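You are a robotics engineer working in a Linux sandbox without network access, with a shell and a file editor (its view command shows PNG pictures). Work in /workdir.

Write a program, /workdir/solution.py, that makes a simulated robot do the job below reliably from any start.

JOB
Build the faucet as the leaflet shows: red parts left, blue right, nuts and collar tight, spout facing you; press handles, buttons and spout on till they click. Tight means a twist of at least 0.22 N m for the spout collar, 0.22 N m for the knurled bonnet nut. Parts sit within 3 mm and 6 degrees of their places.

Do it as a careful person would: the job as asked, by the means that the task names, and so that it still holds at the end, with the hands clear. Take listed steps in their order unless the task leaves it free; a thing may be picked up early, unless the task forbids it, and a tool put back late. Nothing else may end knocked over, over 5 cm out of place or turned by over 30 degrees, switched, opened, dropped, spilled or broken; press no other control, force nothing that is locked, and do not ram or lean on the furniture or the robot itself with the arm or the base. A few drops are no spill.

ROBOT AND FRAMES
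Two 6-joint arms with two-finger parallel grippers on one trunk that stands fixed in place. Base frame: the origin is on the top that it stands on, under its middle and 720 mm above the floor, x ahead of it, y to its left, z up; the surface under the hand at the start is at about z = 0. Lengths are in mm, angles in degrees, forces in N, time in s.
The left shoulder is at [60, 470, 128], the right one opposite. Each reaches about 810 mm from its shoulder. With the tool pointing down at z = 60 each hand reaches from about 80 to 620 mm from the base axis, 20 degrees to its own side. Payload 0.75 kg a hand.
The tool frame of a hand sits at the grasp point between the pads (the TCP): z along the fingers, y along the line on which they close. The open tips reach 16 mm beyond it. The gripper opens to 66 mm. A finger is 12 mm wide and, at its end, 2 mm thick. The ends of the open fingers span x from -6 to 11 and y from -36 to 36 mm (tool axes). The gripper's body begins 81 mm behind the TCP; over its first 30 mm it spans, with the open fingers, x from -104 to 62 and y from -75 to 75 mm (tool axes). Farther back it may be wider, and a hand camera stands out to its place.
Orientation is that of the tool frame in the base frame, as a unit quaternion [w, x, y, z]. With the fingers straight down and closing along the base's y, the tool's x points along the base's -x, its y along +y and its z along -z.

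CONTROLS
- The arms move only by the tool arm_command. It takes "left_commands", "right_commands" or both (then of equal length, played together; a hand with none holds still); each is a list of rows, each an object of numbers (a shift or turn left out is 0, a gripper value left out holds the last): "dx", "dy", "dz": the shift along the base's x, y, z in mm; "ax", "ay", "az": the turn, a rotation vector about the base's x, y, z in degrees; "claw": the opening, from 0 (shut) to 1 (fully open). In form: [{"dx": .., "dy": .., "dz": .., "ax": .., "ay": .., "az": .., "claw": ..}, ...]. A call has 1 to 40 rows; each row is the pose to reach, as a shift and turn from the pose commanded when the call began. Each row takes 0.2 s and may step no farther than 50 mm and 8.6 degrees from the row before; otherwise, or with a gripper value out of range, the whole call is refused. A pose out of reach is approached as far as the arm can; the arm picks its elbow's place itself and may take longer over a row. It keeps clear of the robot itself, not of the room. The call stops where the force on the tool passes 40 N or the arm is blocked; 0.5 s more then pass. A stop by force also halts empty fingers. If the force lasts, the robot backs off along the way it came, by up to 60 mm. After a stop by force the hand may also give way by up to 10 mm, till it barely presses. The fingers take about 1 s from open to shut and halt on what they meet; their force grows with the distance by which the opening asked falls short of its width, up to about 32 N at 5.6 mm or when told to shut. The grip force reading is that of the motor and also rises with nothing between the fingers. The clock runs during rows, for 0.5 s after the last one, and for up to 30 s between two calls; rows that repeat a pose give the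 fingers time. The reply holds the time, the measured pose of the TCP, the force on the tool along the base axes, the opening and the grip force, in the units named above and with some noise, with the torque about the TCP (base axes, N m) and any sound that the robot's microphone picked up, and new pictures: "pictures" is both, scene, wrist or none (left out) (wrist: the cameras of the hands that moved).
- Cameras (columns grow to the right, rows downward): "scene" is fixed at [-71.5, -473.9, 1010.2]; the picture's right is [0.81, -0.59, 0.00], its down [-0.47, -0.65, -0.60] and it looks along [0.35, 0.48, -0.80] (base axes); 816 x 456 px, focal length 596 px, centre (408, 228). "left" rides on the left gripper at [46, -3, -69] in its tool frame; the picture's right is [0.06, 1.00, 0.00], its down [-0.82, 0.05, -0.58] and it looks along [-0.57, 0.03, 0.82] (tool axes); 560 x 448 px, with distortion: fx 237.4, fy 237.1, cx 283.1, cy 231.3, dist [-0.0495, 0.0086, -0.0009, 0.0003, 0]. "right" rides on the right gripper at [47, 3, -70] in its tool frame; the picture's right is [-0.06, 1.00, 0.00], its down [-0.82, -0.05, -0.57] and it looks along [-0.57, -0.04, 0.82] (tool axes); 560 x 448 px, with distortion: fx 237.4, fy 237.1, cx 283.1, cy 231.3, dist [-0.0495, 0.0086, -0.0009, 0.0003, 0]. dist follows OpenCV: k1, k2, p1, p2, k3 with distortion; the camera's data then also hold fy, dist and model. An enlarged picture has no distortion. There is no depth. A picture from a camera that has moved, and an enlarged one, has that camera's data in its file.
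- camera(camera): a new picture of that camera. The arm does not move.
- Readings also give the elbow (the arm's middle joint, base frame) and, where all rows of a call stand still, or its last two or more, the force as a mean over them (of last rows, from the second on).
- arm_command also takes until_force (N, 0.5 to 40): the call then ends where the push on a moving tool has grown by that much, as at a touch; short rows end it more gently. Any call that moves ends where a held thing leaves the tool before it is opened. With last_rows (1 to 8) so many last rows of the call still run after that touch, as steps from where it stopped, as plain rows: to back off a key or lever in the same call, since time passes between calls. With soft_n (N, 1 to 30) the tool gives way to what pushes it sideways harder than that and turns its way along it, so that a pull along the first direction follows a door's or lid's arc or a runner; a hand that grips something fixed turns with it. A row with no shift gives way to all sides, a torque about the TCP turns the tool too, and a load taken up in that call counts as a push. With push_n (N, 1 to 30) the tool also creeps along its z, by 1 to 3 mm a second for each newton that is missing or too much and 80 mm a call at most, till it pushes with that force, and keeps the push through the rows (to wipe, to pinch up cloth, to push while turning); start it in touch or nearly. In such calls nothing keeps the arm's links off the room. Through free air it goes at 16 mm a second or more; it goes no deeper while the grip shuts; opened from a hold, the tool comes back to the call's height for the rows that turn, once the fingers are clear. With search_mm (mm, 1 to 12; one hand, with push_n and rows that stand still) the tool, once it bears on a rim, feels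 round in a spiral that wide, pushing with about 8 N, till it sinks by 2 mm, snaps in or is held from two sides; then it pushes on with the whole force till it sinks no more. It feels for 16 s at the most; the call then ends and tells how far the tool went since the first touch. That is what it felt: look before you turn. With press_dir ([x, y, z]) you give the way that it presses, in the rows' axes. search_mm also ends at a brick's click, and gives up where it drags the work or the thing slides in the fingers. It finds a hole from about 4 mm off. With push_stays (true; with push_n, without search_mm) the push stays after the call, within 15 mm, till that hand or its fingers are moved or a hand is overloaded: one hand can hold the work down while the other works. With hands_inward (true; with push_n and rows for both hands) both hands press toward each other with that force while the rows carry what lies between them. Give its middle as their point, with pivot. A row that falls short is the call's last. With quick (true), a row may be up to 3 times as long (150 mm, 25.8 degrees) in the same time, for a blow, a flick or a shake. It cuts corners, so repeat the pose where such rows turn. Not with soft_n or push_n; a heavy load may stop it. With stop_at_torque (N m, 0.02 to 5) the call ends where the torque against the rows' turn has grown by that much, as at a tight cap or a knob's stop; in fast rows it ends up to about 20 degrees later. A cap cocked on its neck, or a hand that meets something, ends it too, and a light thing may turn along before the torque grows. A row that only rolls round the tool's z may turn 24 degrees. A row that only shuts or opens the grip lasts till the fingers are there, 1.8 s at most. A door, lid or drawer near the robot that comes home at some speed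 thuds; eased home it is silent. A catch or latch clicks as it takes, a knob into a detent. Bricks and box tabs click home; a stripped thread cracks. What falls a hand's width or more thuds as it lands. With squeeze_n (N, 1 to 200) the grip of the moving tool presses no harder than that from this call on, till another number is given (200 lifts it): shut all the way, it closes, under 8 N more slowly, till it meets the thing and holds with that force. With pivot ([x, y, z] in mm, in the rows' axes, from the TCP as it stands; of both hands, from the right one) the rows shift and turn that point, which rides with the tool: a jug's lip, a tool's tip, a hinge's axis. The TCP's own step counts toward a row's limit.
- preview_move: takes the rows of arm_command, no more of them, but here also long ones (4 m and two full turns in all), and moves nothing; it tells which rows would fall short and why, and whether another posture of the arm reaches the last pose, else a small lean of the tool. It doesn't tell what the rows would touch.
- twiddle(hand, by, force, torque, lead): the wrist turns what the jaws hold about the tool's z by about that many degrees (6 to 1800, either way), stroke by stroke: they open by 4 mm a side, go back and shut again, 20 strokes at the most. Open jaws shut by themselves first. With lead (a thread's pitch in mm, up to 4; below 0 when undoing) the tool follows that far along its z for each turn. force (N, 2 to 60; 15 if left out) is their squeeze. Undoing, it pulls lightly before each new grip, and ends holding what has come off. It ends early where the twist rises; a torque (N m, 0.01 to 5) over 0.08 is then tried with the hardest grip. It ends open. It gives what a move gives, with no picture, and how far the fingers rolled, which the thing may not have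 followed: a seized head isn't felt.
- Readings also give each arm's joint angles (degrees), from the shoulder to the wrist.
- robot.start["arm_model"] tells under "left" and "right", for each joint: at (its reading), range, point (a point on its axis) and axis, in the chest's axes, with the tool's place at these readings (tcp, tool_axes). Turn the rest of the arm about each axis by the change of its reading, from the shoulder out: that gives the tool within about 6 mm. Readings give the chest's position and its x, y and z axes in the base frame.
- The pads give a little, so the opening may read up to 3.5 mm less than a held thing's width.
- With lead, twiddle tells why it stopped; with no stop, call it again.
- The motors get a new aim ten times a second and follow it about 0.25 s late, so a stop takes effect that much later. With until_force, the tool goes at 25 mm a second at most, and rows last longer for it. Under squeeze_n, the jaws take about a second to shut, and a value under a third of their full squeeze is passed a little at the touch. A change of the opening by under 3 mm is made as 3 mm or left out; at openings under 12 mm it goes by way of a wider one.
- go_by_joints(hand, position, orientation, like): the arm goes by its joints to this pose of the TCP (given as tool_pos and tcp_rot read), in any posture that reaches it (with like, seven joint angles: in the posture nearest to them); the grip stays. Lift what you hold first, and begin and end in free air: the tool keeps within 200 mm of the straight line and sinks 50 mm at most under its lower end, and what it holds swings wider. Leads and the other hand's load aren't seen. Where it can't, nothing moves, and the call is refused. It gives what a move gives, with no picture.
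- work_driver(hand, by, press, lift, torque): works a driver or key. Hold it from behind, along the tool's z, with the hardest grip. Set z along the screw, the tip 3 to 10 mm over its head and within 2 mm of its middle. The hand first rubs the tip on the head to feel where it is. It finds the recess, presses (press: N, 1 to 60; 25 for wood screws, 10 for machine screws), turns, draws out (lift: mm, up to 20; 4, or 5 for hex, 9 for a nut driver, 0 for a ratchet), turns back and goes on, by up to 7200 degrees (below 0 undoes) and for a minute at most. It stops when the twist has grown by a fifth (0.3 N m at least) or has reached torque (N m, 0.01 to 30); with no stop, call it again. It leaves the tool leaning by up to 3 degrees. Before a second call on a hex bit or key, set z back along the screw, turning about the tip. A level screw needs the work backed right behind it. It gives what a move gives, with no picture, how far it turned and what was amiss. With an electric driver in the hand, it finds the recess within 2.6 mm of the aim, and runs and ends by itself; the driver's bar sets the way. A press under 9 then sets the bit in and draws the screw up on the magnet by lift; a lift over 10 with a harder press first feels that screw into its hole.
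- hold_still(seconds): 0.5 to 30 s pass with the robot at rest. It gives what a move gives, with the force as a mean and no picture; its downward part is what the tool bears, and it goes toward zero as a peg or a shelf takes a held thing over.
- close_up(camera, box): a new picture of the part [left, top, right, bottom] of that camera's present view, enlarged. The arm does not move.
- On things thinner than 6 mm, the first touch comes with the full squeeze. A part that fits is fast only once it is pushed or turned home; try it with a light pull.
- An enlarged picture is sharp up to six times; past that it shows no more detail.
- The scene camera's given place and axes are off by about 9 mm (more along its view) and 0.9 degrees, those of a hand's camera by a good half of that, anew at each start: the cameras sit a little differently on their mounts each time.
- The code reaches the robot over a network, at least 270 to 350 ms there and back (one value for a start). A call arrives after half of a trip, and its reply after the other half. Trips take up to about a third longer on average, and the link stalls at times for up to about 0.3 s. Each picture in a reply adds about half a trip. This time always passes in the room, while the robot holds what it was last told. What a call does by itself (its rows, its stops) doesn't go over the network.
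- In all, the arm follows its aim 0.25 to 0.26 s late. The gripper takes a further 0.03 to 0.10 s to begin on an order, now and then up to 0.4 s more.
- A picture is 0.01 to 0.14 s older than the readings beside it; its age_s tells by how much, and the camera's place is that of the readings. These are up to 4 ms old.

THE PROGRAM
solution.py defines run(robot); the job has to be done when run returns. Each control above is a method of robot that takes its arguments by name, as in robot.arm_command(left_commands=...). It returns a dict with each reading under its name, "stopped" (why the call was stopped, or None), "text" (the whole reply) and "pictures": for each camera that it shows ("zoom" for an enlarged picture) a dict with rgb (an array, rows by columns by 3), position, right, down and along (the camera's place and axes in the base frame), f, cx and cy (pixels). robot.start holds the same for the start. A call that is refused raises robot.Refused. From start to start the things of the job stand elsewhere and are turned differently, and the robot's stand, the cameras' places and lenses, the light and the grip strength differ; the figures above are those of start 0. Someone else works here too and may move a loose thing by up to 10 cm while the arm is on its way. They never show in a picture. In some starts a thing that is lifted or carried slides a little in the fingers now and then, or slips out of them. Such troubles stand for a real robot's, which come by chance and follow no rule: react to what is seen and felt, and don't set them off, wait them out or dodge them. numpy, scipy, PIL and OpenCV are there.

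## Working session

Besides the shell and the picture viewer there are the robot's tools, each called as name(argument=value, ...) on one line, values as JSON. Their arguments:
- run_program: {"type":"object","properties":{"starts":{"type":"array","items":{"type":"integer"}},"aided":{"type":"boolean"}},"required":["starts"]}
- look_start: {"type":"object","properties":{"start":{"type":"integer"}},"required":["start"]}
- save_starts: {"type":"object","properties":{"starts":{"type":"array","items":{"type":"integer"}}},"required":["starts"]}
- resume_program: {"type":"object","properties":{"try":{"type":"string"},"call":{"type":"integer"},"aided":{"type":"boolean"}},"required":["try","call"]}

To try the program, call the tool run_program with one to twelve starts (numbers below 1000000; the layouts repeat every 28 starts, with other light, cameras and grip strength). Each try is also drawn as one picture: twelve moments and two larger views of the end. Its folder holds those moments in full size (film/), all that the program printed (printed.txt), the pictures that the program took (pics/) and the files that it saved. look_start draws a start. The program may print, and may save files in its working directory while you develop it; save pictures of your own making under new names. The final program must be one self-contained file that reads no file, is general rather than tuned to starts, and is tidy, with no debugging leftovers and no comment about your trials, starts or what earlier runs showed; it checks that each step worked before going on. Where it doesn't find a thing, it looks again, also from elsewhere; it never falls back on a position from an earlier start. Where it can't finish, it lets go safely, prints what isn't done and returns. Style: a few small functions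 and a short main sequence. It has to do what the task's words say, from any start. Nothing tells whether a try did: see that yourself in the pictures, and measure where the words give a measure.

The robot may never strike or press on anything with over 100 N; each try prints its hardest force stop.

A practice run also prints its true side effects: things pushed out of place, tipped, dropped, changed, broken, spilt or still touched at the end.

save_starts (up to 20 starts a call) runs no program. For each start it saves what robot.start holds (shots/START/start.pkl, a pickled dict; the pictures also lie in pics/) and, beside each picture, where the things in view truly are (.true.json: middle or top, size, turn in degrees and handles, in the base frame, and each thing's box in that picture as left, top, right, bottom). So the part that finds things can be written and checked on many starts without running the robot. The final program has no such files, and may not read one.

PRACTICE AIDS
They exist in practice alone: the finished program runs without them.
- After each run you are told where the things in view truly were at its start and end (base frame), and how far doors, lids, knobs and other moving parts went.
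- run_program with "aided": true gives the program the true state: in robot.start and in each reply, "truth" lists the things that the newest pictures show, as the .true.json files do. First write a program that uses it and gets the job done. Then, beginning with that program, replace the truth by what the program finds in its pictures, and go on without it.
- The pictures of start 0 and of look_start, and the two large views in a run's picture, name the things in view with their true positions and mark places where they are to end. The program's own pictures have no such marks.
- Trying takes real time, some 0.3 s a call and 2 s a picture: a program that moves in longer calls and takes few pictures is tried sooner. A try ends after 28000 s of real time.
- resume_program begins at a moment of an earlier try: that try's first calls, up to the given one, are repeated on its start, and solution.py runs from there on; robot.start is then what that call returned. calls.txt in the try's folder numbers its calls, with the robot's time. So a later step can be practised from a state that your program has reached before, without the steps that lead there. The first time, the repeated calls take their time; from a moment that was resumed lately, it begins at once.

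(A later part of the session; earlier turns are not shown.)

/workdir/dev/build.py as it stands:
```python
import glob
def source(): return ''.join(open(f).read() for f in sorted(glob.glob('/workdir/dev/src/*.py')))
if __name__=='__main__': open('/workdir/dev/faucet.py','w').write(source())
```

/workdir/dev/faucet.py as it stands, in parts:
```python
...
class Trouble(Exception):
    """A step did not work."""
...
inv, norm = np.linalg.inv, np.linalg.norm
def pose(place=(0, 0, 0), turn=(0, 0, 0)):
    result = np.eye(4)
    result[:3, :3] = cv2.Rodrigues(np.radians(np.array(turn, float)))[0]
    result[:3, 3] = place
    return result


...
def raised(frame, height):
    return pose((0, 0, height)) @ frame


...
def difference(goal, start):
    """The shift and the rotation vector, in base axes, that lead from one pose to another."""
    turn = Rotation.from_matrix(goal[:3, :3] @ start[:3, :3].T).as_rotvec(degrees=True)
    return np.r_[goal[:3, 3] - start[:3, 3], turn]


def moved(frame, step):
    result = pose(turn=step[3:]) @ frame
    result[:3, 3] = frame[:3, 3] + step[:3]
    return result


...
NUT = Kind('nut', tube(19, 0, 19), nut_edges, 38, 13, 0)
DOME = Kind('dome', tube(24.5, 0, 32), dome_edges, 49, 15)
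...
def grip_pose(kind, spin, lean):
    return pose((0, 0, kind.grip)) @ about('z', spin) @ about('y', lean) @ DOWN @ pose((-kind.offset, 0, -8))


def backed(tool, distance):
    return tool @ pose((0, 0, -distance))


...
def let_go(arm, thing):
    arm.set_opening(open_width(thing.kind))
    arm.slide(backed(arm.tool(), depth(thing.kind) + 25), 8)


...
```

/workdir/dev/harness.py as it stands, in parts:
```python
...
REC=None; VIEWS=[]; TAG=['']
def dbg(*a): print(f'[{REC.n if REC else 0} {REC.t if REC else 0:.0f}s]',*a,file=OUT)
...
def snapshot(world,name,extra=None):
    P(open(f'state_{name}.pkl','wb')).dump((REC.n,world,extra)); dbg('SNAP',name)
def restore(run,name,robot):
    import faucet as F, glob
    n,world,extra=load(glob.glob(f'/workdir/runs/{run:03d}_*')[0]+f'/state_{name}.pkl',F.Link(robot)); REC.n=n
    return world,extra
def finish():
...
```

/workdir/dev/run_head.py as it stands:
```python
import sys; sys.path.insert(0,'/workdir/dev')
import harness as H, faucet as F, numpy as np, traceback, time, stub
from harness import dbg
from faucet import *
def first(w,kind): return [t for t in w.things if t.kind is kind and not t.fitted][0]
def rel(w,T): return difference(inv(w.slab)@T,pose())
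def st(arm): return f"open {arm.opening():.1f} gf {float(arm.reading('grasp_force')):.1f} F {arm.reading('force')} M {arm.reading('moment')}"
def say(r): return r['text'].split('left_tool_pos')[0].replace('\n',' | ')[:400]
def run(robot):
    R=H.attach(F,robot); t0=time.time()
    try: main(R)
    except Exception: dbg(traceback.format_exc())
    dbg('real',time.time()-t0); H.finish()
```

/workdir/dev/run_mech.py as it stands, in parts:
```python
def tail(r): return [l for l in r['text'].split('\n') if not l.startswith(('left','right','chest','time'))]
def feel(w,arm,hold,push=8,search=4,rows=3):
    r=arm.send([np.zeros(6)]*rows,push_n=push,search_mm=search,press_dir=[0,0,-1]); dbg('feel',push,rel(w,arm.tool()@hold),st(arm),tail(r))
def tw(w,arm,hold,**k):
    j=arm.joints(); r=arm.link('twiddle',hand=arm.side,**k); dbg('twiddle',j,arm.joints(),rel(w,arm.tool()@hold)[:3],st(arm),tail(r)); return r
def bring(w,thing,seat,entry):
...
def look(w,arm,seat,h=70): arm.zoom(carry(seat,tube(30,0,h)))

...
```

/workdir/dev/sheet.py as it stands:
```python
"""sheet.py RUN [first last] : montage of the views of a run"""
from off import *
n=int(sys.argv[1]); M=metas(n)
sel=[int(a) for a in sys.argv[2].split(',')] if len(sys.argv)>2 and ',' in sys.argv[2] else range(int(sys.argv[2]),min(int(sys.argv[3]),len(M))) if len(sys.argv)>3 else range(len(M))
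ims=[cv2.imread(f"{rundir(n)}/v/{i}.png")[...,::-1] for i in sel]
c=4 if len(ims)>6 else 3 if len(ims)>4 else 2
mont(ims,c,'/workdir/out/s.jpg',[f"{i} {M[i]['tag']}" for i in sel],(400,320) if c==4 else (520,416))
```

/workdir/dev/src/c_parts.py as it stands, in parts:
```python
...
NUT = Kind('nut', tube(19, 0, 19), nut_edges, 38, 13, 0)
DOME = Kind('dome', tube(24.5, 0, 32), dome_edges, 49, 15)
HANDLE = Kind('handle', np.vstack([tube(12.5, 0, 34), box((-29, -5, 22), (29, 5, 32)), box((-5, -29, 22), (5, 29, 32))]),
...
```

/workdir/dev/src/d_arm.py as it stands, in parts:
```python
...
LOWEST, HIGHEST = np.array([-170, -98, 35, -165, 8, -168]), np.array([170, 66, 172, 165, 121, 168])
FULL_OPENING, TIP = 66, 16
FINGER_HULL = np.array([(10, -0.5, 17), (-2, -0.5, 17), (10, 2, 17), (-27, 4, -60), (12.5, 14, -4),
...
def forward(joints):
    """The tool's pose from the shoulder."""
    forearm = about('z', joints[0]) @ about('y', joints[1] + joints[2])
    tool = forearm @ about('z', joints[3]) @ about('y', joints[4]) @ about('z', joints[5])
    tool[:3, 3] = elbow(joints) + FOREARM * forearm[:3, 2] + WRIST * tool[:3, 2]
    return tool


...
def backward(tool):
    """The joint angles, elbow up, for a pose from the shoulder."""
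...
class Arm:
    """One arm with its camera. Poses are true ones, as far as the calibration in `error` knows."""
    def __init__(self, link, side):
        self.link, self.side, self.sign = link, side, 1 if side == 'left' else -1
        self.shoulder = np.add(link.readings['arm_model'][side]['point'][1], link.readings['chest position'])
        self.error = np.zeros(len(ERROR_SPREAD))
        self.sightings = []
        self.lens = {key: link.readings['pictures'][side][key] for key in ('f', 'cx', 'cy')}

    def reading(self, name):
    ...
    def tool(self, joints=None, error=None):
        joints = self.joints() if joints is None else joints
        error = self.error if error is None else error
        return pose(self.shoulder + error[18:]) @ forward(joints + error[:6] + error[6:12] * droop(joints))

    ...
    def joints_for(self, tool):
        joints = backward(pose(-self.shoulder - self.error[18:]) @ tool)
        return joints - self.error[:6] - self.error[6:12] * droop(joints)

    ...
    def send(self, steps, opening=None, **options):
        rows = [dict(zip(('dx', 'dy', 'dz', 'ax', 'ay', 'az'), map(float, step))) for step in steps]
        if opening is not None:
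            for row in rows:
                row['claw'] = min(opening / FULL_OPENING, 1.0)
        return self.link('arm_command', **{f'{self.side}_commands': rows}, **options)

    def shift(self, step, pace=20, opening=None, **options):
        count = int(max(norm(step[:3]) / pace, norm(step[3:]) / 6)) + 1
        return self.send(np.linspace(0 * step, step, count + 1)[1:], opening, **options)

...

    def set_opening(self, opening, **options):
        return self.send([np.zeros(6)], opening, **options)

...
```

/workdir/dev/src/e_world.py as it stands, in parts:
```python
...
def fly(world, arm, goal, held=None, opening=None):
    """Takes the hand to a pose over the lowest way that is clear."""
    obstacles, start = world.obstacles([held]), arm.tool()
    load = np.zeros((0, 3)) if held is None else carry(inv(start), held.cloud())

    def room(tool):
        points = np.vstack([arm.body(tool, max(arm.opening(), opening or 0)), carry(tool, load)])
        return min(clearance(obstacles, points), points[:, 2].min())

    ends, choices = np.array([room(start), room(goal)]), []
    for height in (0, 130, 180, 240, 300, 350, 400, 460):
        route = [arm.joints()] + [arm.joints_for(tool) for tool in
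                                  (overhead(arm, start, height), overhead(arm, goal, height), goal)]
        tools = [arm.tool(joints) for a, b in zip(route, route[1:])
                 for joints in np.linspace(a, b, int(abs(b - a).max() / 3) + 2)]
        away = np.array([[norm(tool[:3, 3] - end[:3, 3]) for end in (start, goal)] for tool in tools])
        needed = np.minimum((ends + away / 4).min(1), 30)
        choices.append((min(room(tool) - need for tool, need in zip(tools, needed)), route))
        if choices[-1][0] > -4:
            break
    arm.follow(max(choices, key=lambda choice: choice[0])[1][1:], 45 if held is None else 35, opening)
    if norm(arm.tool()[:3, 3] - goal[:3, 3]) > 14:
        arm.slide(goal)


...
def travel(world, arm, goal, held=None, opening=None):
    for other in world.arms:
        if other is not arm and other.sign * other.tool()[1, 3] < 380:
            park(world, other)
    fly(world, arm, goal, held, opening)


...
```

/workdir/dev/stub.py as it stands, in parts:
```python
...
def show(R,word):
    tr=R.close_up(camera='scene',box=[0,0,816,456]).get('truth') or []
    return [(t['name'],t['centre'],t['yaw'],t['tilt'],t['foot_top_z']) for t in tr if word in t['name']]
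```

resume_program(try="016_start0", call=153, aided=true)

```text
start 0: the program ran to its end; ended at 794 s after 99 calls; force stops 0; side effects: fc nut0 is still touched; picture: runs/018_start0/film.png
truly, at the start (base frame, mm): faucet deck plate middle [337.0, 312.0, 6.0], turned 7.0 degrees; red valve cartridge middle [285.0, -239.0, 45.0], turned -23.0 degrees; handle dome middle [17.0, 174.0, 16.0], turned -166.0 degrees; blue valve cartridge middle [179.0, 49.0, 33.0], turned -166.0 degrees; handle dome middle [42.0, 336.0, 16.0], turned 7.0 degrees; spout collar middle [446.0, 408.0, 14.0], turned -158.0 degrees; knurled bonnet nut middle [410.0, 571.0, 10.0], turned 143.0 degrees; cross handle middle [514.0, -337.0, 17.0], turned -85.0 degrees; knurled bonnet nut middle [295.0, 464.0, 10.0], turned -134.0 degrees; cross handle middle [170.0, -38.0, 17.0], turned 60.0 degrees; blue index button middle [451.0, -247.0, 9.0], turned -62.0 degrees; gooseneck spout middle [318.0, -328.0, 120.0], turned -31.0 degrees; faucet parts block middle [275.0, -236.0, 20.0], turned -121.0 degrees; leaflet middle [617.0, 107.0, 133.0], turned -92.0 degrees
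truly, at the end (base frame, mm): faucet deck plate middle [284.0, 60.0, 56.0], turned -90.0 degrees; red valve cartridge middle [285.0, 161.0, 85.0], turned -32.0 degrees; handle dome middle [17.0, 174.0, 16.0], turned -166.0 degrees; blue valve cartridge middle [285.0, -39.0, 85.0], turned -155.0 degrees; handle dome middle [42.0, 336.0, 16.0], turned 7.0 degrees; spout collar middle [285.0, 60.0, 76.0], turned 4.0 degrees; knurled bonnet nut middle [285.0, 160.0, 77.0], turned 43.0 degrees; cross handle middle [514.0, -337.0, 17.0], turned -85.0 degrees; red index button middle [215.0, -369.0, 9.0], turned -102.0 degrees; knurled bonnet nut middle [295.0, 464.0, 10.0], turned -134.0 degrees; cross handle middle [170.0, -38.0, 17.0], turned 60.0 degrees; blue index button middle [451.0, -247.0, 9.0], turned -62.0 degrees; gooseneck spout middle [318.0, -328.0, 120.0], turned -31.0 degrees; leaflet middle [617.0, 107.0, 133.0], turned -92.0 degrees; faucet parts block middle [275.0, -236.0, 20.0], turned -121.0 degrees
```

```bash
cd /workdir && cat runs/018_start0/dbg.txt; dev/py dev/sheet.py 18
```

```text
[153 0s] PLAN red cartridge right False cost 7.4 lean 0 [120.  80.   0.] 5.7s
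[158 585s]    fit v 0 <lambda> share 0.71 47 at [ 284.36 -237.08   12.89] moved [ 0.06 -0.05 -0.01  0.03 -0.05 -0.  ]
[161 590s]    settle 3 [ 0.18 -1.12 -0.16  0.19 -0.09  0.01]
[166 596s]    fit v 1 <lambda> share 0.35 17 at [ 280.99 -240.46   37.14] moved [-0.07  0.01  0.09  0.03 -0.04 -0.  ]
[166 596s]    held fit [-0.22 -0.07 -4.34  0.12 -0.23  0.  ]
[166 596s] picked open 10.5 gf 32.4 F [-0.3  0.4 -5.4] M [ 0.1  -0.2   0.02] [-0.91 -0.17 -1.12 -0.16 -0.25  0.  ]
[168 602s]    fit v 2 <lambda> share 0.62 32 at [122.96  82.31  33.94] moved [ 0.04  0.16 -0.21  0.04  0.04  0.  ]
[168 602s]    held fit [-0.07 -0.2   0.76  0.5  -0.19  0.  ]
[177 616s]    settle 9 [-1.36 -0.25 -1.71  0.14  0.3   0.3 ]
[181 623s] set down [-0.9   1.61  0.    0.    0.    0.4 ] [('red valve cartridge', [123.0, 80.0, 33.0], -37.0, 0, [0.0, 66.0]), ('blue valve cartridge', [179.0, 49.0, 33.0], -166.0, 0, [0.0, 66.0])]
[181 623s] PLAN red cartridge left True cost 0.3 lean 0 [281.03 162.17  52.  ] 0.4s
[186 636s]    fit v 3 <lambda> share 0.79 52 at [118.99  81.4    0.74] moved [ 0.01  0.09  0.09  0.01 -0.02 -0.  ]
[189 641s]    settle 3 [ 0.34 -0.14 -0.95  0.15 -0.2   0.14]
[194 647s]    fit v 4 <lambda> share 0.48 23 at [116.79  87.3   17.63] moved [-0.08  0.24  0.64 -0.02 -0.01 -0.  ]
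[194 647s]    held fit [ 0.11 -1.24  0.05  0.05 -0.31  0.  ]
[194 647s] picked open 10.5 gf 32.0 F [ 0.3 -1.1 -6.3] M [-0.24  0.04  0.04] [-1.29  1.84 -2.07 -0.59  0.19  0.02]
[196 651s]    fit v 5 <lambda> share 0.79 38 at [278.59 154.12 114.36] moved [ 0.05 -0.02  0.18 -0.01 -0.03  0.  ]
[196 651s]    held fit [ 0.15 -1.33 -0.61  0.17 -0.46  0.  ]
[199 656s]    settle 3 [ 0.17  0.92  3.85 -0.43 -0.57  0.45]
[199 656s] over [  0.73 100.48  34.84  -0.1   -0.74 -59.55] [-1.29  1.84 -2.07 -0.59  0.19  0.02] open 10.5 gf 32.2 F [ 3.7 -3.5  3. ] M [ 0.23  0.05 -0.01]
[200 676s] feel 8 [  2.54  98.77   1.4   -0.35  -1.1  -59.66] open 10.5 gf 31.9 F [ 4.7 -2.3 10.7] M [0.33 0.15 0.05] ['the left tool went since the first touch: [0.8, -0.7, -1.2]']
[201 676s] [('red valve cartridge', [285.0, 159.0, 85.0], -31.0, 2, [52.0, 118.0]), ('blue valve cartridge', [179.0, 49.0, 33.0], -166.0, 0, [0.0, 66.0])]
[205 681s] [('red valve cartridge', [285.0, 160.0, 85.0], -31.0, 0, [52.0, 118.0]), ('blue valve cartridge', [179.0, 49.0, 33.0], -166.0, 0, [0.0, 66.0])]
[206 681s] PLAN blue cartridge right True cost 0.4 lean 0 [282.48 -37.83  52.  ] 0.4s
[209 690s]    fit v 8 <lambda> share 0.61 40 at [175.29  50.11   0.47] moved [-0.12 -0.21  0.14 -0.06  0.04  0.  ]
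[212 696s]    settle 3 [ 0.76  0.14  0.24 -0.25  0.01 -0.13]
[217 702s]    fit v 9 <lambda> share 0.67 36 at [174.83  45.51  17.52] moved [-0.02  0.04  0.09  0.01 -0.03  0.  ]
[217 702s]    held fit [-0.47 -0.27 -0.86 -0.31 -0.41 -0.  ]
[217 702s] picked open 10.5 gf 32.2 F [-1.  -4.7 -4.5] M [ 0.27  0.02 -0.04] [ 1.5   0.36 -0.35  0.09  0.24 -0.06]
[219 706s]    fit v 10 <lambda> share 0.76 41 at [283.25 -31.56 107.73] moved [-0.01 -0.05  0.14  0.01 -0.05 -0.  ]
[219 706s]    held fit [-0.43 -0.26 -0.61 -0.31 -0.23  0.  ]
[222 711s]    settle 3 [ 0.5   0.38  7.29  0.97 -0.56 -0.04]
[222 711s] over [  1.1  -98.62  38.21   0.58  -1.02  59.96] [ 1.5   0.36 -0.35  0.09  0.24 -0.06] open 10.5 gf 32.3 F [2.4 5.4 3.8] M [-0.21  0.22 -0.03]
[223 731s] feel 8 [  0.05 -99.27   0.03   1.25  -3.32  59.41] open 10.5 gf 32.1 F [11.7 16.1 11. ] M [-0.11 -0.13  0.07] ['the right tool went since the first touch: [-2.6, -2.2, -1.5]']
[224 731s] [('red valve cartridge', [285.0, 160.0, 85.0], -31.0, 0, [52.0, 118.0]), ('blue valve cartridge', [284.0, -41.0, 85.0], -153.0, 4, [52.0, 119.0])]
[228 736s] [('red valve cartridge', [285.0, 160.0, 85.0], -31.0, 0, [52.0, 118.0]), ('blue valve cartridge', [285.0, -39.0, 85.0], -155.0, 0, [52.0, 118.0])]
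[229 736s] SNAP carts
[229 736s] PLAN nut left True cost 3.9 lean 0 [281.03 162.17  62.  ] 0.6s
[233 746s]    fit v 13 nut_edges share 0.86 79 at [403.37 574.5    0.92] moved [-0.17 -0.03  0.09 -0.02 -0.06  0.  ]
[236 751s]    settle 3 [ 1.01 -0.26  0.43 -0.29  0.25 -0.21]
[241 757s]    fit v 14 nut_edges share 0.75 52 at [397.28 572.91  18.91] moved [-0.21 -0.02  0.46  0.03 -0.05  0.  ]
[241 757s]    held fit [-0.05  0.3   0.2   0.28 -0.41 -0.  ]
[241 757s] picked open 36.3 gf 31.8 F [ 0.1  0.3 -7.9] M [ 0.16 -0.24 -0.02] [-0.31 -0.48 -0.96  0.28  0.08  0.13]
[243 762s]    fit v 15 nut_edges share 0.57 39 at [286.35 166.74 150.51] moved [ 0.02  0.44  0.55 -0.02  0.    0.  ]
[243 762s]    held fit [-0.22  0.33  0.46  0.22  0.21  0.  ]
[246 768s]    settle 3 [-0.42 -0.69 -0.64 -0.19  0.11  0.23]
[246 768s] over [ -0.46  99.24  71.36  -0.23  -0.06 -89.77] [-0.31 -0.48 -0.96  0.28  0.08  0.13] open 36.3 gf 32.0 F [0.3 0.9 2.3] M [ 0.01 -0.02 -0.01]
[247 774s]   STOP arm_command stopped in row 3 (left hand): it sank and bears again, or is held from two sides; the commanded pose is now the measured one
[247 774s] feel 8 [  0.06  99.39  19.23   0.42   0.71 -89.77] open 35.9 gf 29.9 F [-0.1  0.7  1.5] M [-0.06 -0.08 -0.06] ['the left tool went since the first touch: [0.8, 0.7, -8.6]', 'stopped in row 3 (left hand): it sank and bears again, or is held from two sides; the commanded pose is now the measured one']
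[248 774s] [('knurled bonnet nut', [285.0, 159.0, 78.0], 43.0, 5, [67.0, 90.0]), ('knurled bonnet nut', [295.0, 464.0, 10.0], -134.0, 0, [0.0, 19.0])]
[250 793s] feel 8 [  0.14 100.6   15.75  -1.25  -0.95 -91.86] open 35.7 gf 30.1 F [-10.8   0.5  11.1] M [-0.22 -0.11 -0.06] ['the left tool went since the first touch: [0.0, 1.1, -2.4]']
[251 793s] [('knurled bonnet nut', [285.0, 160.0, 77.0], 43.0, 0, [68.0, 87.0]), ('knurled bonnet nut', [295.0, 464.0, 10.0], -134.0, 0, [0.0, 19.0])]
[252 793s] SNAP nut_on
[252 793s] real 101.29287767410278
```

View /workdir/out/s.jpg

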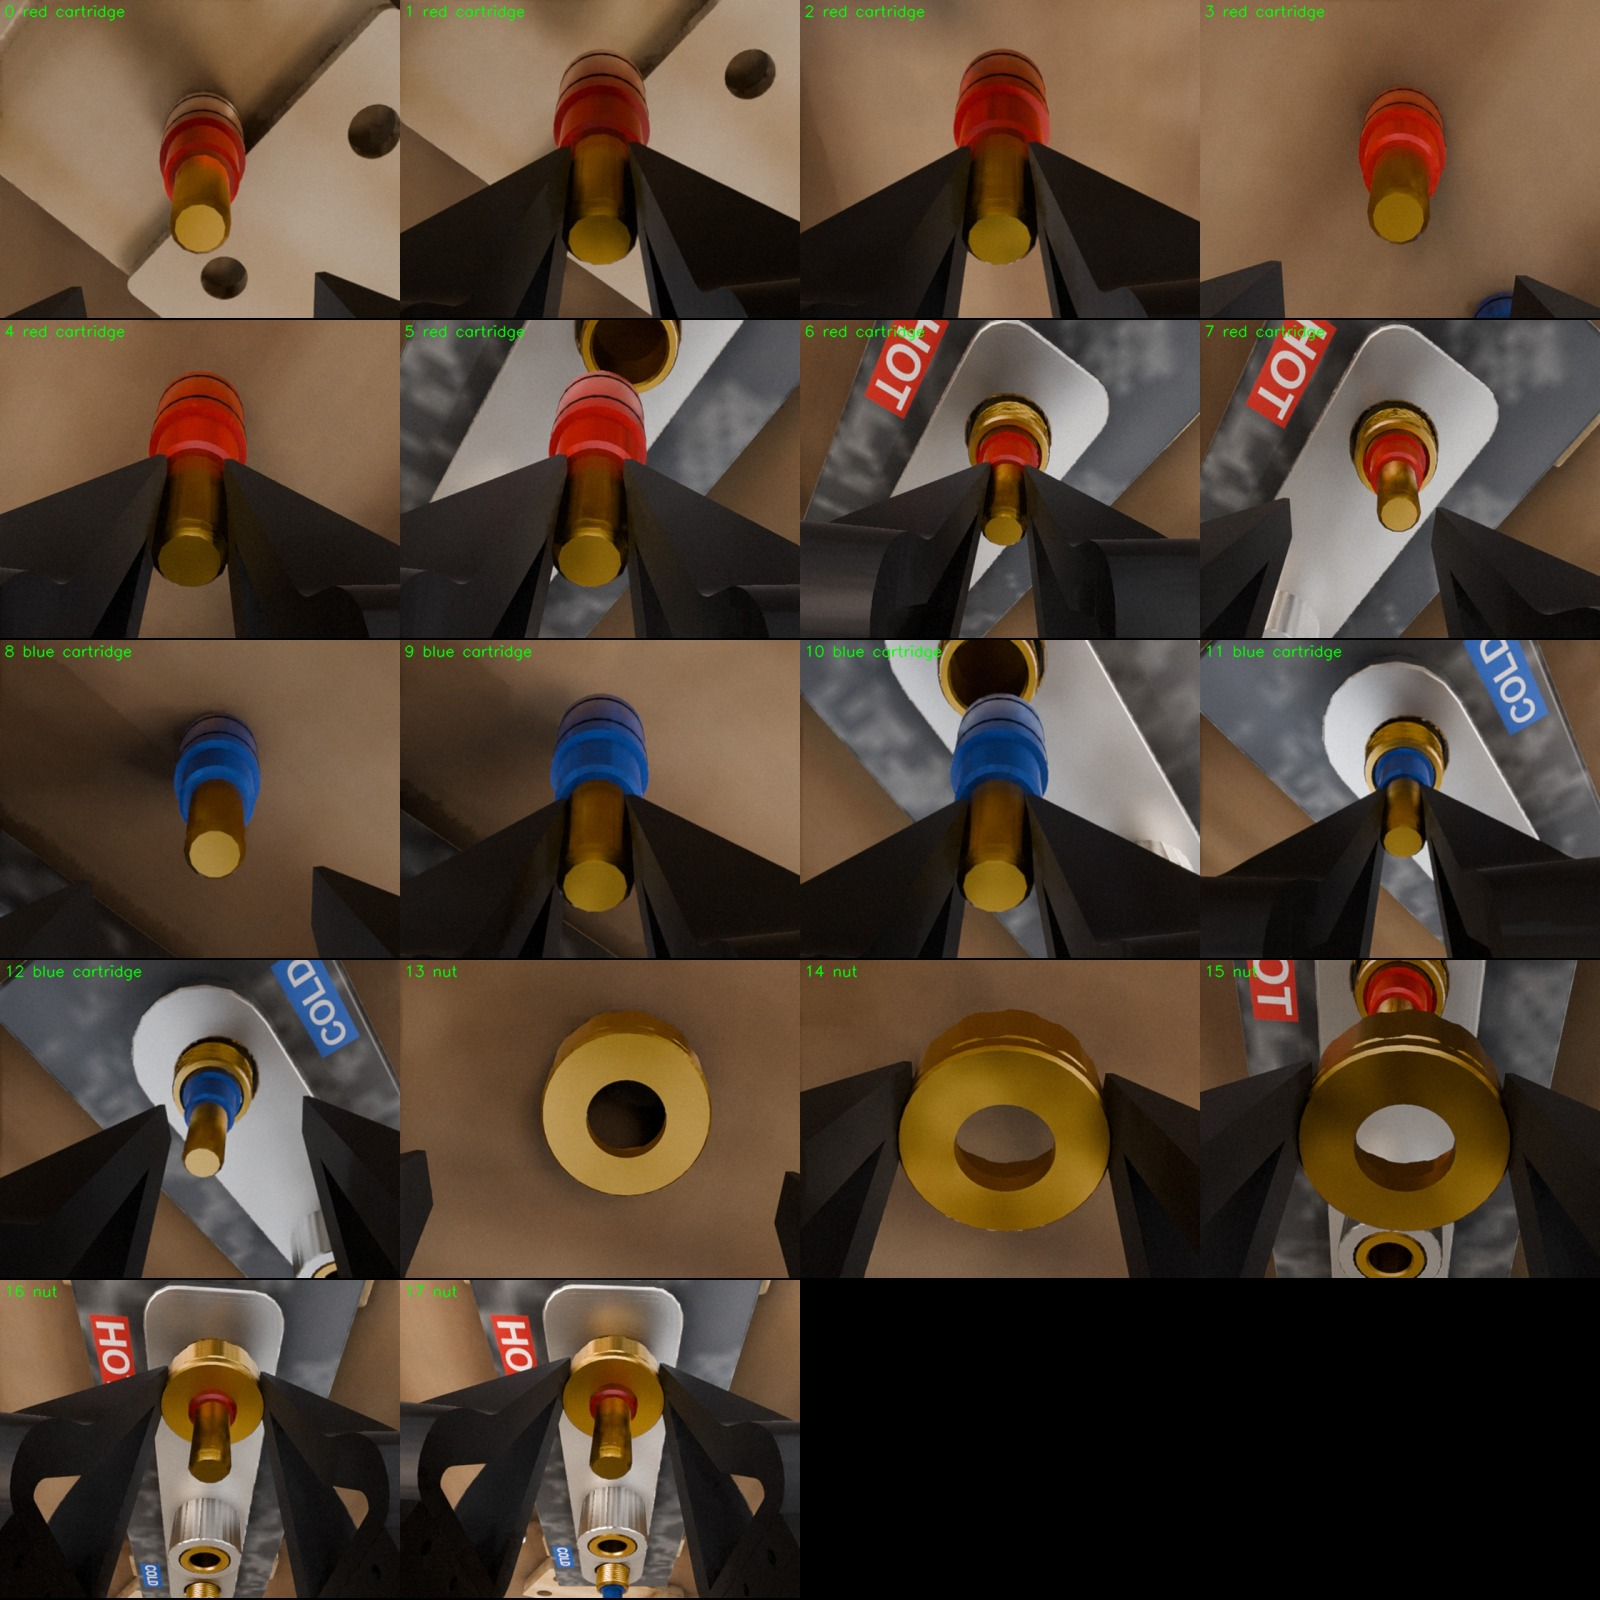

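```bash
cd /workdir && cat >> dev/run_mech.py <<'EOF'
def push(w,arm,hold,n,rows=3,**k):
    t=H.REC.t; r=arm.send([np.zeros(6)]*rows,push_n=n,press_dir=[0,0,-1],**k); dbg('push',n,'%.1fs'%(H.REC.t-t),rel(w,arm.tool()@hold),st(arm),r.get(arm.side+'_mean force'),tail(r)); return rel(w,arm.tool()@hold)[2]
def insert(w,arm,hold,seat,entry):
    z0=rel(w,seat)[2]
    if push(w,arm,hold,4)>z0+entry-3: feel(w,arm,hold)
def screw(w,arm,hold):
    for i in range(4):
        r=tw(w,arm,hold,by=1080,force=15,torque=0.32,lead=1.5); dbg(stub.show(H.REC,'nut'))
        if r['stopped']: break
EOF
cat > /tmp/body.py <<'EOF'
def main(R):
    w,(side,hold,seat)=H.restore(18,'nut_on',R); arm=w.arms[0]; t=first(w,NUT)
    screw(w,arm,hold); let_go(arm,t); t.pose=seat; t.fitted=True; look(w,arm,seat)
    t=first(w,NUT); arm,hold,seat=bring(w,t,w.slab@pose((0,-100,12)),56)
    insert(w,arm,hold,seat,56); dbg(stub.show(R,'nut'))
    screw(w,arm,hold); let_go(arm,t); t.pose=seat; t.fitted=True; look(w,arm,seat)
    H.snapshot(w,'nuts')
    for y in (100,-100):
        t=first(w,DOME); arm,hold,seat=bring(w,t,w.slab@pose((0,y,12)),56)
        insert(w,arm,hold,seat,56); dbg(stub.show(R,'dome')); push(w,arm,hold,6)
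        let_go(arm,t); t.pose=seat; t.fitted=True; dbg(stub.show(R,'dome')); look(w,arm,seat)
    H.snapshot(w,'domes')
EOF
python3 dev/build.py; cat dev/run_head.py dev/run_mech.py /tmp/body.py > solution.py
```

```text
(no output)
```

resume_program(try="018_start0", call=252, aided=true)

```text
start 0: the program ran to its end; ended at 1219 s after 95 calls; force stops 0; side effects: none; picture: runs/019_start0/film.png
truly, at the start (base frame, mm): faucet deck plate middle [337.0, 312.0, 6.0], turned 7.0 degrees; red valve cartridge middle [285.0, -239.0, 45.0], turned -23.0 degrees; handle dome middle [17.0, 174.0, 16.0], turned -166.0 degrees; blue valve cartridge middle [179.0, 49.0, 33.0], turned -166.0 degrees; handle dome middle [42.0, 336.0, 16.0], turned 7.0 degrees; spout collar middle [446.0, 408.0, 14.0], turned -158.0 degrees; knurled bonnet nut middle [410.0, 571.0, 10.0], turned 143.0 degrees; cross handle middle [514.0, -337.0, 17.0], turned -85.0 degrees; knurled bonnet nut middle [295.0, 464.0, 10.0], turned -134.0 degrees; cross handle middle [170.0, -38.0, 17.0], turned 60.0 degrees; blue index button middle [451.0, -247.0, 9.0], turned -62.0 degrees; gooseneck spout middle [318.0, -328.0, 120.0], turned -31.0 degrees; faucet parts block middle [275.0, -236.0, 20.0], turned -121.0 degrees; leaflet middle [617.0, 107.0, 133.0], turned -92.0 degrees
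truly, at the end (base frame, mm): faucet deck plate middle [284.0, 60.0, 56.0], turned -90.0 degrees; red valve cartridge middle [285.0, 160.0, 85.0], turned -33.0 degrees; handle dome middle [285.0, 159.0, 82.0], turned -120.0 degrees; blue valve cartridge middle [285.0, -41.0, 85.0], turned -159.0 degrees; handle dome middle [285.0, -40.0, 82.0], turned -180.0 degrees; spout collar middle [285.0, 60.0, 76.0], turned 4.0 degrees; cross handle middle [514.0, -337.0, 17.0], turned -85.0 degrees; red index button middle [215.0, -369.0, 9.0], turned -102.0 degrees; knurled bonnet nut middle [285.0, -40.0, 77.0], turned 30.0 degrees; cross handle middle [170.0, -38.0, 17.0], turned 60.0 degrees; blue index button middle [451.0, -247.0, 9.0], turned -62.0 degrees; gooseneck spout middle [318.0, -328.0, 120.0], turned -31.0 degrees; faucet parts block middle [275.0, -236.0, 20.0], turned -121.0 degrees; leaflet middle [617.0, 107.0, 133.0], turned -92.0 degrees
```

```bash
cd /workdir && cat runs/019_start0/dbg.txt; dev/py dev/sheet.py 19
```

```text
[253 870s] twiddle [-53.51   8.13 107.7   -2.7   60.97  38.99] [-55.2    8.88 107.18  -0.5   62.44 142.8 ] [ -4.25 101.74  13.22] open 65.9 gf 0.1 F [ 3.7 -3.7  1.7] M [ 0.24  0.08 -0.05] ['fingers rolled: 604.0', 'strokes: 5']
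[254 870s] [('knurled bonnet nut', [285.0, 160.0, 75.0], 166.0, 0, [65.0, 84.0]), ('knurled bonnet nut', [295.0, 464.0, 10.0], -134.0, 0, [0.0, 19.0])]
[255 964s]   STOP twiddle the twist at the wrist rose to the torque asked for
[255 964s] twiddle [-55.2    8.88 107.18  -0.5   62.44 142.8 ] [-54.73  10.44 105.35  -1.6   62.92  43.16] [-0.93 94.31 11.52] open 65.7 gf 0.0 F [ 0.2 -2.5  1.8] M [ 0.22  0.08 -0.09] ['fingers rolled: 484.0', 'strokes: 6', 'stopped: the twist at the wrist rose to the torque asked for']
[256 964s] [('knurled bonnet nut', [285.0, 160.0, 73.0], 12.0, 0, [63.0, 82.0]), ('knurled bonnet nut', [295.0, 464.0, 10.0], -134.0, 0, [0.0, 19.0])]
[259 968s] PLAN nut left True cost 7.2 lean 12 [282.48 -37.83  62.  ] 0.7s
[262 975s]    fit v 1 nut_edges share 0.72 55 at [289.69 466.64   1.57] moved [-0.16  0.04  0.23 -0.01 -0.   -0.  ]
[271 989s]    settle 9 [ 3.14  0.03  4.8  -0.09 -1.27 -0.1 ]
[276 995s]    fit v 2 nut_edges share 0.61 50 at [282.23 468.23  22.72] moved [-0.15 -0.04 -0.13 -0.01 -0.    0.  ]
[276 995s]    held fit [0.07 1.35 0.45 0.15 0.28 0.03]
[276 995s] picked open 37.2 gf 32.0 F [ 0.5 -0.1 -7.3] M [ 0.06 -0.27 -0.04] [-0.62 -1.25 -0.44  0.04 -0.22  0.24]
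[279 1002s]    fit v 3 nut_edges share 0.57 46 at [287.26 -37.7  145.28] moved [-0.19 -0.19  0.26  0.01 -0.02 -0.  ]
[279 1002s]    held fit [-0.1   1.38  0.49 -0.05  0.39 -0.01]
[282 1007s]    settle 3 [-0.13  1.25  0.3  -0.2  -0.04  0.02]
[282 1007s] over [ -0.1  -98.83  72.3   -0.21   0.04  45.02] [-0.62 -1.25 -0.44  0.04 -0.22  0.24] open 37.2 gf 32.1 F [ 11.1 -20.6   3.8] M [ 0.28  0.   -0.08]
[283 1009s] push 4 1.5s [ -0.96 -98.63  66.43   0.04   0.04  44.82] open 37.2 gf 31.9 F [ 11.3 -18.8   2.7] M [ 0.17  0.16 -0.04] [10.13, -19.06, 2.77] []
[284 1026s]   STOP arm_command stopped in row 3 (left hand): it sank and bears again, or is held from two sides; the commanded pose is now the measured one
[284 1026s] feel 8 [   0.77 -101.89   17.66   -3.64   -0.09   44.56] open 37.4 gf 31.5 F [-3.6  6.3 -4.3] M [-0.16  0.01  0.03] ['the left tool went since the first touch: [1.4, -1.7, -11.5]', 'stopped in row 3 (left hand): it sank and bears again, or is held from two sides; the commanded pose is now the measured one']
[285 1026s] [('knurled bonnet nut', [285.0, 160.0, 73.0], 12.0, 0, [63.0, 82.0]), ('knurled bonnet nut', [285.0, -40.0, 77.0], -73.0, 0, [68.0, 87.0])]
[286 1089s] twiddle [ -61.84   37.43   61.64  -14.19   72.32 -103.25] [-63.86  39.53  58.1  -11.89  74.25 175.13] [ -11.51 -109.17   14.83] open 65.7 gf 0.1 F [-5.6  8.4  1.7] M [-0.16 -0.12  0.03] ['fingers rolled: 253.0', 'strokes: 5']
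[287 1089s] [('knurled bonnet nut', [285.0, 160.0, 73.0], 12.0, 0, [63.0, 82.0]), ('knurled bonnet nut', [285.0, -40.0, 77.0], 50.0, 0, [68.0, 87.0])]
[288 1119s]   STOP twiddle the arm has no room for the strokes
[288 1119s] twiddle [-63.86  39.53  58.1  -11.89  74.25 175.13] [-62.55  40.25  55.08 -11.11  76.98 175.45] [   3.39 -104.91   23.3 ] open 34.9 gf 15.0 F [-1.   3.1 -0.4] M [-0.16 -0.02  0.06] ['fingers rolled: 3.0', 'strokes: 3', 'stopped: the arm has no room for the strokes']
[289 1119s] [('knurled bonnet nut', [285.0, 160.0, 73.0], 12.0, 0, [63.0, 82.0]), ('knurled bonnet nut', [285.0, -40.0, 78.0], 32.0, 4, [67.0, 89.0])]
[292 1123s] SNAP nuts
[292 1123s] PLAN dome left True cost 2.2 lean 0 [281.03 162.17  62.  ] 0.3s
[296 1132s]    fit v 5 dome_edges share 0.67 32 at [ 13.42 173.89   1.01] moved [-0.06  0.02  0.15 -0.02  0.02  0.  ]
[299 1138s]    settle 3 [ 0.26 -0.52  0.52 -0.16  0.07 -0.02]
[304 1144s]    fit v 6 dome_edges share 0.52 25 at [ 15.24 179.48  22.29] moved [0.38 0.39 0.46 0.   0.   0.  ]
[304 1144s]    held fit [ 0.5   0.05 -0.42 -0.04  0.28 -0.  ]
[304 1144s] picked open 48.1 gf 31.8 F [-0.1  0.1 -7.8] M [-0.21  0.07  0.04] [ 0.6   0.08 -0.79  0.09 -0.2   0.18]
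[306 1149s]    fit v 7 dome_edges share 0.60 29 at [278.24 157.13 156.05] moved [ 0.08  0.92  0.76 -0.01  0.   -0.  ]
[306 1149s]    held fit [ 0.66  0.12 -0.35 -0.28  0.66 -0.  ]
[309 1155s]    settle 3 [-0.37 -0.37 -2.04 -0.03 -0.01 -0.08]
[309 1155s] over [ -0.37  99.62  69.96  -0.01  -0.03 -90.08] [ 0.6   0.08 -0.79  0.09 -0.2   0.18] open 48.1 gf 32.0 F [-1.4  2.1  0.5] M [-0.02 -0.14 -0.04]
[310 1156s] push 4 1.5s [ -0.89  99.59  65.    -0.06   0.31 -89.95] open 48.1 gf 31.8 F [ 1.3 -1.3  3.4] M [ 0.27  0.12 -0.04] [-0.1, 0.75, 2.48] []
[311 1166s]   STOP arm_command stopped in row 3 (left hand): it sank and bears again, or is held from two sides; the commanded pose is now the measured one
[311 1166s] feel 8 [  0.86  99.25  16.2   -0.37   0.35 -90.23] open 48.1 gf 32.1 F [-0.8 -0.2  3.4] M [ 0.   -0.15 -0.04] ['the left tool went since the first touch: [2.1, 0.1, -16.9]', 'stopped in row 3 (left hand): it sank and bears again, or is held from two sides; the commanded pose is now the measured one']
[312 1166s] [('handle dome', [286.0, 159.0, 83.0], -121.0, 5, [64.0, 101.0]), ('handle dome', [42.0, 336.0, 16.0], 7.0, 0, [0.0, 32.0])]
[313 1167s] push 6 1.9s [  0.9   98.88  16.07  -0.4    0.13 -90.23] open 48.1 gf 31.7 F [-0.9  1.2 16.3] M [ 0.48  0.16 -0.01] [-0.91, 0.71, 9.84] []
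[316 1171s] [('handle dome', [285.0, 159.0, 82.0], -120.0, 7, [62.0, 102.0]), ('handle dome', [42.0, 336.0, 16.0], 7.0, 0, [0.0, 32.0])]
[317 1171s] PLAN dome left True cost 6.3 lean 12 [282.48 -37.83  62.  ] 0.8s
[320 1178s]    fit v 9 dome_edges share 0.56 27 at [ 37.14 335.9    0.79] moved [-0.05 -0.04  0.2  -0.01  0.01 -0.  ]
[326 1187s]    settle 6 [-0.04 -1.03  1.53 -0.56  0.13 -0.07]
[331 1194s]    fit v 10 dome_edges share 1.00 48 at [ 38.88 343.71  24.79] moved [-0.15 -0.26 -1.14 -0.   -0.    0.  ]
[331 1194s]    held fit [ 6.73  0.55  4.19 -0.07 -0.52 -0.02]
[331 1194s] picked open 46.6 gf 29.7 F [ -2.1  -6.2 -10.6] M [-0.37  0.05  0.03] [-0.09 -0.25 -1.04  0.07 -0.11  0.09]
[334 1202s]    fit v 11 dome_edges share 0.00 0 at [279.71 -33.42 140.25] moved [ 0.12 -0.4   0.24  0.   -0.   -0.  ]
[334 1202s]    held fit [-1.36  3.14  0.51  0.31  0.14  0.07]
[340 1211s]    settle 6 [-0.05 -0.23 -0.36 -0.07 -0.16  0.08]
[340 1211s] over [   0.02 -100.26   71.64   -0.17   -0.09   75.07] [-0.09 -0.25 -1.04  0.07 -0.11  0.09] open 46.6 gf 28.8 F [  9.2 -17.    2.9] M [ 0.3   0.02 -0.01]
[341 1212s] push 4 1.5s [ -1.14 -99.51  60.75   0.03   0.01  74.98] open 46.6 gf 28.2 F [ 10.8 -18.1   0.6] M [ 0.27  0.02 -0.02] [9.21, -17.54, 1.75] []
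[342 1212s] [('handle dome', [285.0, 159.0, 82.0], -120.0, 7, [62.0, 102.0]), ('handle dome', [284.0, -40.0, 123.0], 179.0, 27, [95.0, 152.0])]
[343 1214s] push 6 2.0s [ -1.41 -99.47  53.16  -0.11   0.06  74.82] open 46.6 gf 28.9 F [  8.7 -16.5   1.7] M [ 0.24  0.07 -0.02] [8.97, -17.22, 1.4] []
[346 1218s] [('handle dome', [285.0, 159.0, 82.0], -120.0, 7, [62.0, 102.0]), ('handle dome', [285.0, -40.0, 82.0], -180.0, 10, [60.0, 104.0])]
[347 1218s] SNAP domes
[347 1218s] real 131.58045101165771
```

View /workdir/out/s.jpg

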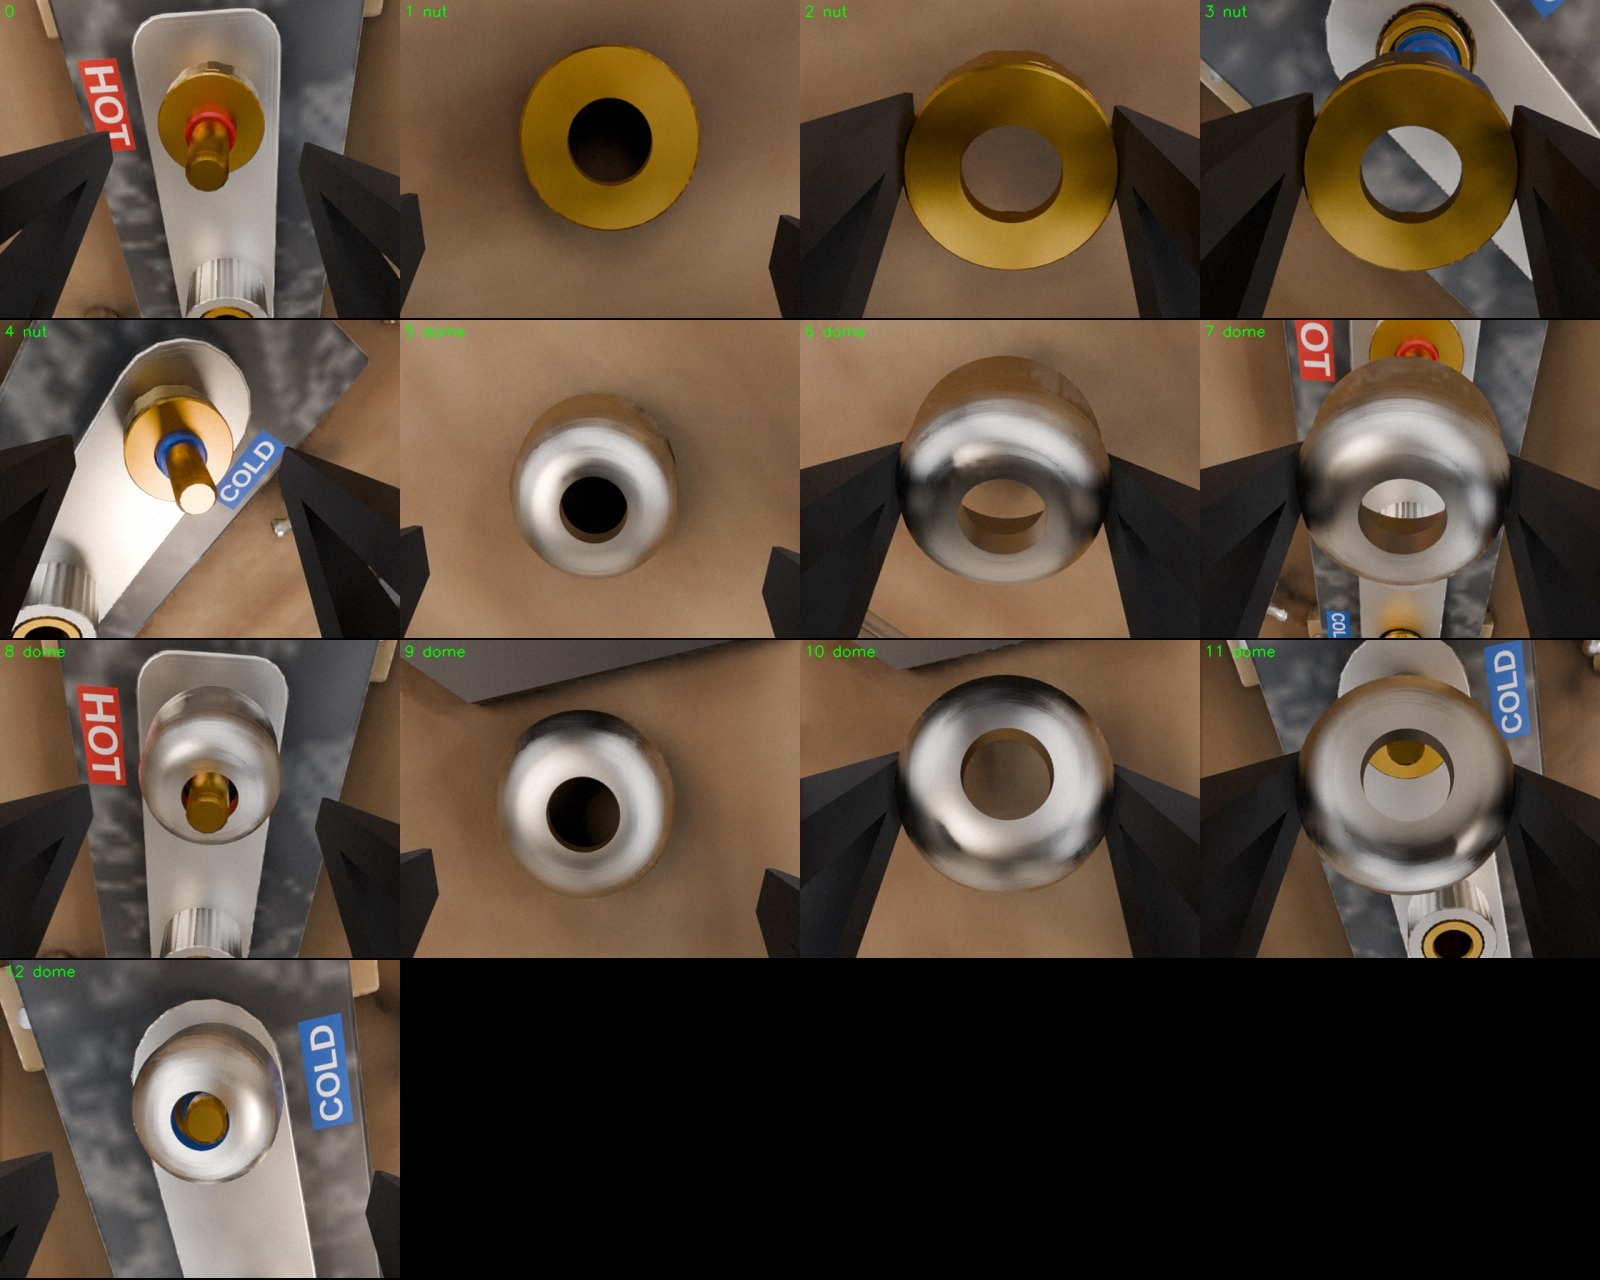

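```bash
cd /workdir && python3 - <<'EOF'
p='dev/src/d_arm.py'; s=open(p).read()
a=s.index("    def shift("); b=s.index("    def set_opening")
s=s[:a]+'''    def steer(self, stops, opening=None, **options):
        """Goes through joint angles, a row each, leading every joint by the play that its friction makes."""
        start, slack, rows = self.joints(), self.slack, []
        for before, joints in zip([start, *stops], stops):
            slack = np.where(abs(joints - before) > 0.04, np.sign(joints - before) * PLAY, slack)
            rows.append(difference(forward(joints + slack - self.slack), forward(start)))
        reply = self.send(rows, opening, **options)
        stuck = abs(self.joints() - start) < 0.12
        self.slack = np.clip(slack + stuck * (stops[-1] - self.joints()), -PLAY - 0.5, PLAY + 0.5)
        return reply

    def slide(self, goal, pace=10, **options):
        """Goes straight to the goal."""
        start = forward(self.joints())
        step = difference(forward(self.joints_for(goal)), start)
        shares = np.linspace(0, 1, int(max(norm(step[:3]) / pace, norm(step[3:]) / 5)) + 2)[1:]
        return self.steer([backward(moved(start, share * step)) for share in shares], **options)

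    def follow(self, route, pace, opening=None):
        """Goes through a list of joint angles."""
        stops = [self.joints()]
        for goal in route:
            for count in itertools.count(1):
                leg = np.linspace(stops[-1], goal, count + 1)
                tools = [forward(joints) for joints in leg]
                steps = np.array([difference(b, a) for a, b in zip(tools, tools[1:])])
                if norm(steps[:, :3], axis=1).max() < pace and norm(steps[:, 3:], axis=1).max() < 6.2:
                    break
            stops.extend(leg[1:] if abs(goal - leg[0]).max() > 0.01 else [])
        for first in range(1, len(stops), 26):
            reply = self.steer(stops[first:first + 26], opening)
            if reply['stopped']:
                raise Trouble(f'the {self.side} arm was stopped: {reply["stopped"]}')

    def settle(self, start, goal, tolerance=1.3):
        """Comes to the goal from about the start in equal steps of every joint, so that none of them sticks."""
        joints = self.joints_for(goal)
        lead = self.joints_for(start) - joints
        lead[[0, 3, 5]] = np.where(lead[[0, 3, 5]] < -0.3, -1, 1) * (1.3, 2.0, 1.8)
        for _ in range(3):
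            for rest in (1, 0.5, 0):
                self.follow([joints + rest * lead], 20 if rest == 1 else 4)
            if norm((inv(goal) @ self.tool())[:2, 3]) < tolerance:
                break

'''+s[b:]
s=s.replace("FULL_OPENING, TIP = 66, 16","PLAY = np.array([0.08, 0.6, 0.38, 0.15, 0.15, 0.12])\nFULL_OPENING, TIP = 66, 16")
s=s.replace("        self.sightings = []\n","        self.sightings = []\n        self.slack = np.zeros(6)\n")
open(p,'w').write(s)
p='dev/src/e_world.py'; s=open(p).read()
s=s.replace("45 if held is None else 35","32 if held is None else 28")
open(p,'w').write(s)
p='dev/harness.py'; s=open(p).read()
s=s.replace("    return world,extra","    for a in world.arms: a.slack=getattr(a,'slack',np.zeros(6))\n    return world,extra")
open(p,'w').write(s)
p='dev/src/c_parts.py'; s=open(p).read()
s=s.replace("dome_edges, 49, 15)","dome_edges, 49, 12)")
open(p,'w').write(s)
p='dev/run_mech.py'; s=open(p).read()
s+='''
_sl=F.Arm.slide
def sl(s,g,*a,**k):
    t=s.tool(); r=_sl(s,g,*a,**k); dbg('      slide',difference(g,t)[:3],'miss',difference(s.tool(),g)); return r
F.Arm.slide=sl
'''
open(p,'w').write(s)
EOF
cat > /tmp/body.py <<'EOF'
def main(R):
    w,_=H.restore(19,'domes',R); arm=w.arms[0]
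    t=[t for t in w.things if t.kind is DOME and t.pose[1,3]>100][0]
    for turn in (0,90):
        seat=w.slab@pose((0,100,12),(0,0,turn)); g=grip_pose(DOME,0,0); hold=inv(g); tool=raised(seat,2)@g
        travel(w,arm,backed(tool,70),opening=66); look(w,arm,seat)
        arm.settle(backed(tool,60),backed(tool,36)); arm.slide(backed(tool,12),6); arm.slide(tool,4)
        arm.set_opening(0); dbg('closed',st(arm),rel(w,arm.tool()@hold),stub.show(R,'dome'))
        push(w,arm,hold,6,10); dbg(stub.show(R,'dome'))
        arm.set_opening(66); dbg('open',stub.show(R,'dome'))
        arm.slide(backed(tool,70)); look(w,arm,seat)
EOF
python3 dev/build.py; cat dev/run_head.py dev/run_mech.py /tmp/body.py > solution.py
```

```text
(no output)
```

resume_program(try="019_start0", call=347, aided=true)

```text
start 0: the program ran to its end; ended at 1269 s after 31 calls; force stops 0; side effects: none; picture: runs/020_start0/film.png
truly, at the start (base frame, mm): faucet deck plate middle [337.0, 312.0, 6.0], turned 7.0 degrees; red valve cartridge middle [285.0, -239.0, 45.0], turned -23.0 degrees; handle dome middle [17.0, 174.0, 16.0], turned -166.0 degrees; blue valve cartridge middle [179.0, 49.0, 33.0], turned -166.0 degrees; handle dome middle [42.0, 336.0, 16.0], turned 7.0 degrees; spout collar middle [446.0, 408.0, 14.0], turned -158.0 degrees; knurled bonnet nut middle [410.0, 571.0, 10.0], turned 143.0 degrees; cross handle middle [514.0, -337.0, 17.0], turned -85.0 degrees; knurled bonnet nut middle [295.0, 464.0, 10.0], turned -134.0 degrees; cross handle middle [170.0, -38.0, 17.0], turned 60.0 degrees; blue index button middle [451.0, -247.0, 9.0], turned -62.0 degrees; gooseneck spout middle [318.0, -328.0, 120.0], turned -31.0 degrees; faucet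 parts block middle [275.0, -236.0, 20.0], turned -121.0 degrees; leaflet middle [617.0, 107.0, 133.0], turned -92.0 degrees
truly, at the end (base frame, mm): faucet deck plate middle [284.0, 60.0, 56.0], turned -90.0 degrees; red valve cartridge middle [285.0, 160.0, 85.0], turned -33.0 degrees; handle dome middle [285.0, 159.0, 82.0], turned -121.0 degrees; blue valve cartridge middle [285.0, -41.0, 85.0], turned -159.0 degrees; handle dome middle [285.0, -40.0, 82.0], turned -180.0 degrees; spout collar middle [285.0, 60.0, 76.0], turned 4.0 degrees; knurled bonnet nut middle [285.0, 160.0, 73.0], turned 12.0 degrees; cross handle middle [514.0, -337.0, 17.0], turned -85.0 degrees; red index button middle [215.0, -369.0, 9.0], turned -102.0 degrees; cross handle middle [170.0, -38.0, 17.0], turned 60.0 degrees; blue index button middle [451.0, -247.0, 9.0], turned -62.0 degrees; gooseneck spout middle [318.0, -328.0, 120.0], turned -31.0 degrees; leaflet middle [617.0, 107.0, 133.0], turned -92.0 degrees; faucet parts block middle [275.0, -236.0, 20.0], turned -121.0 degrees
```

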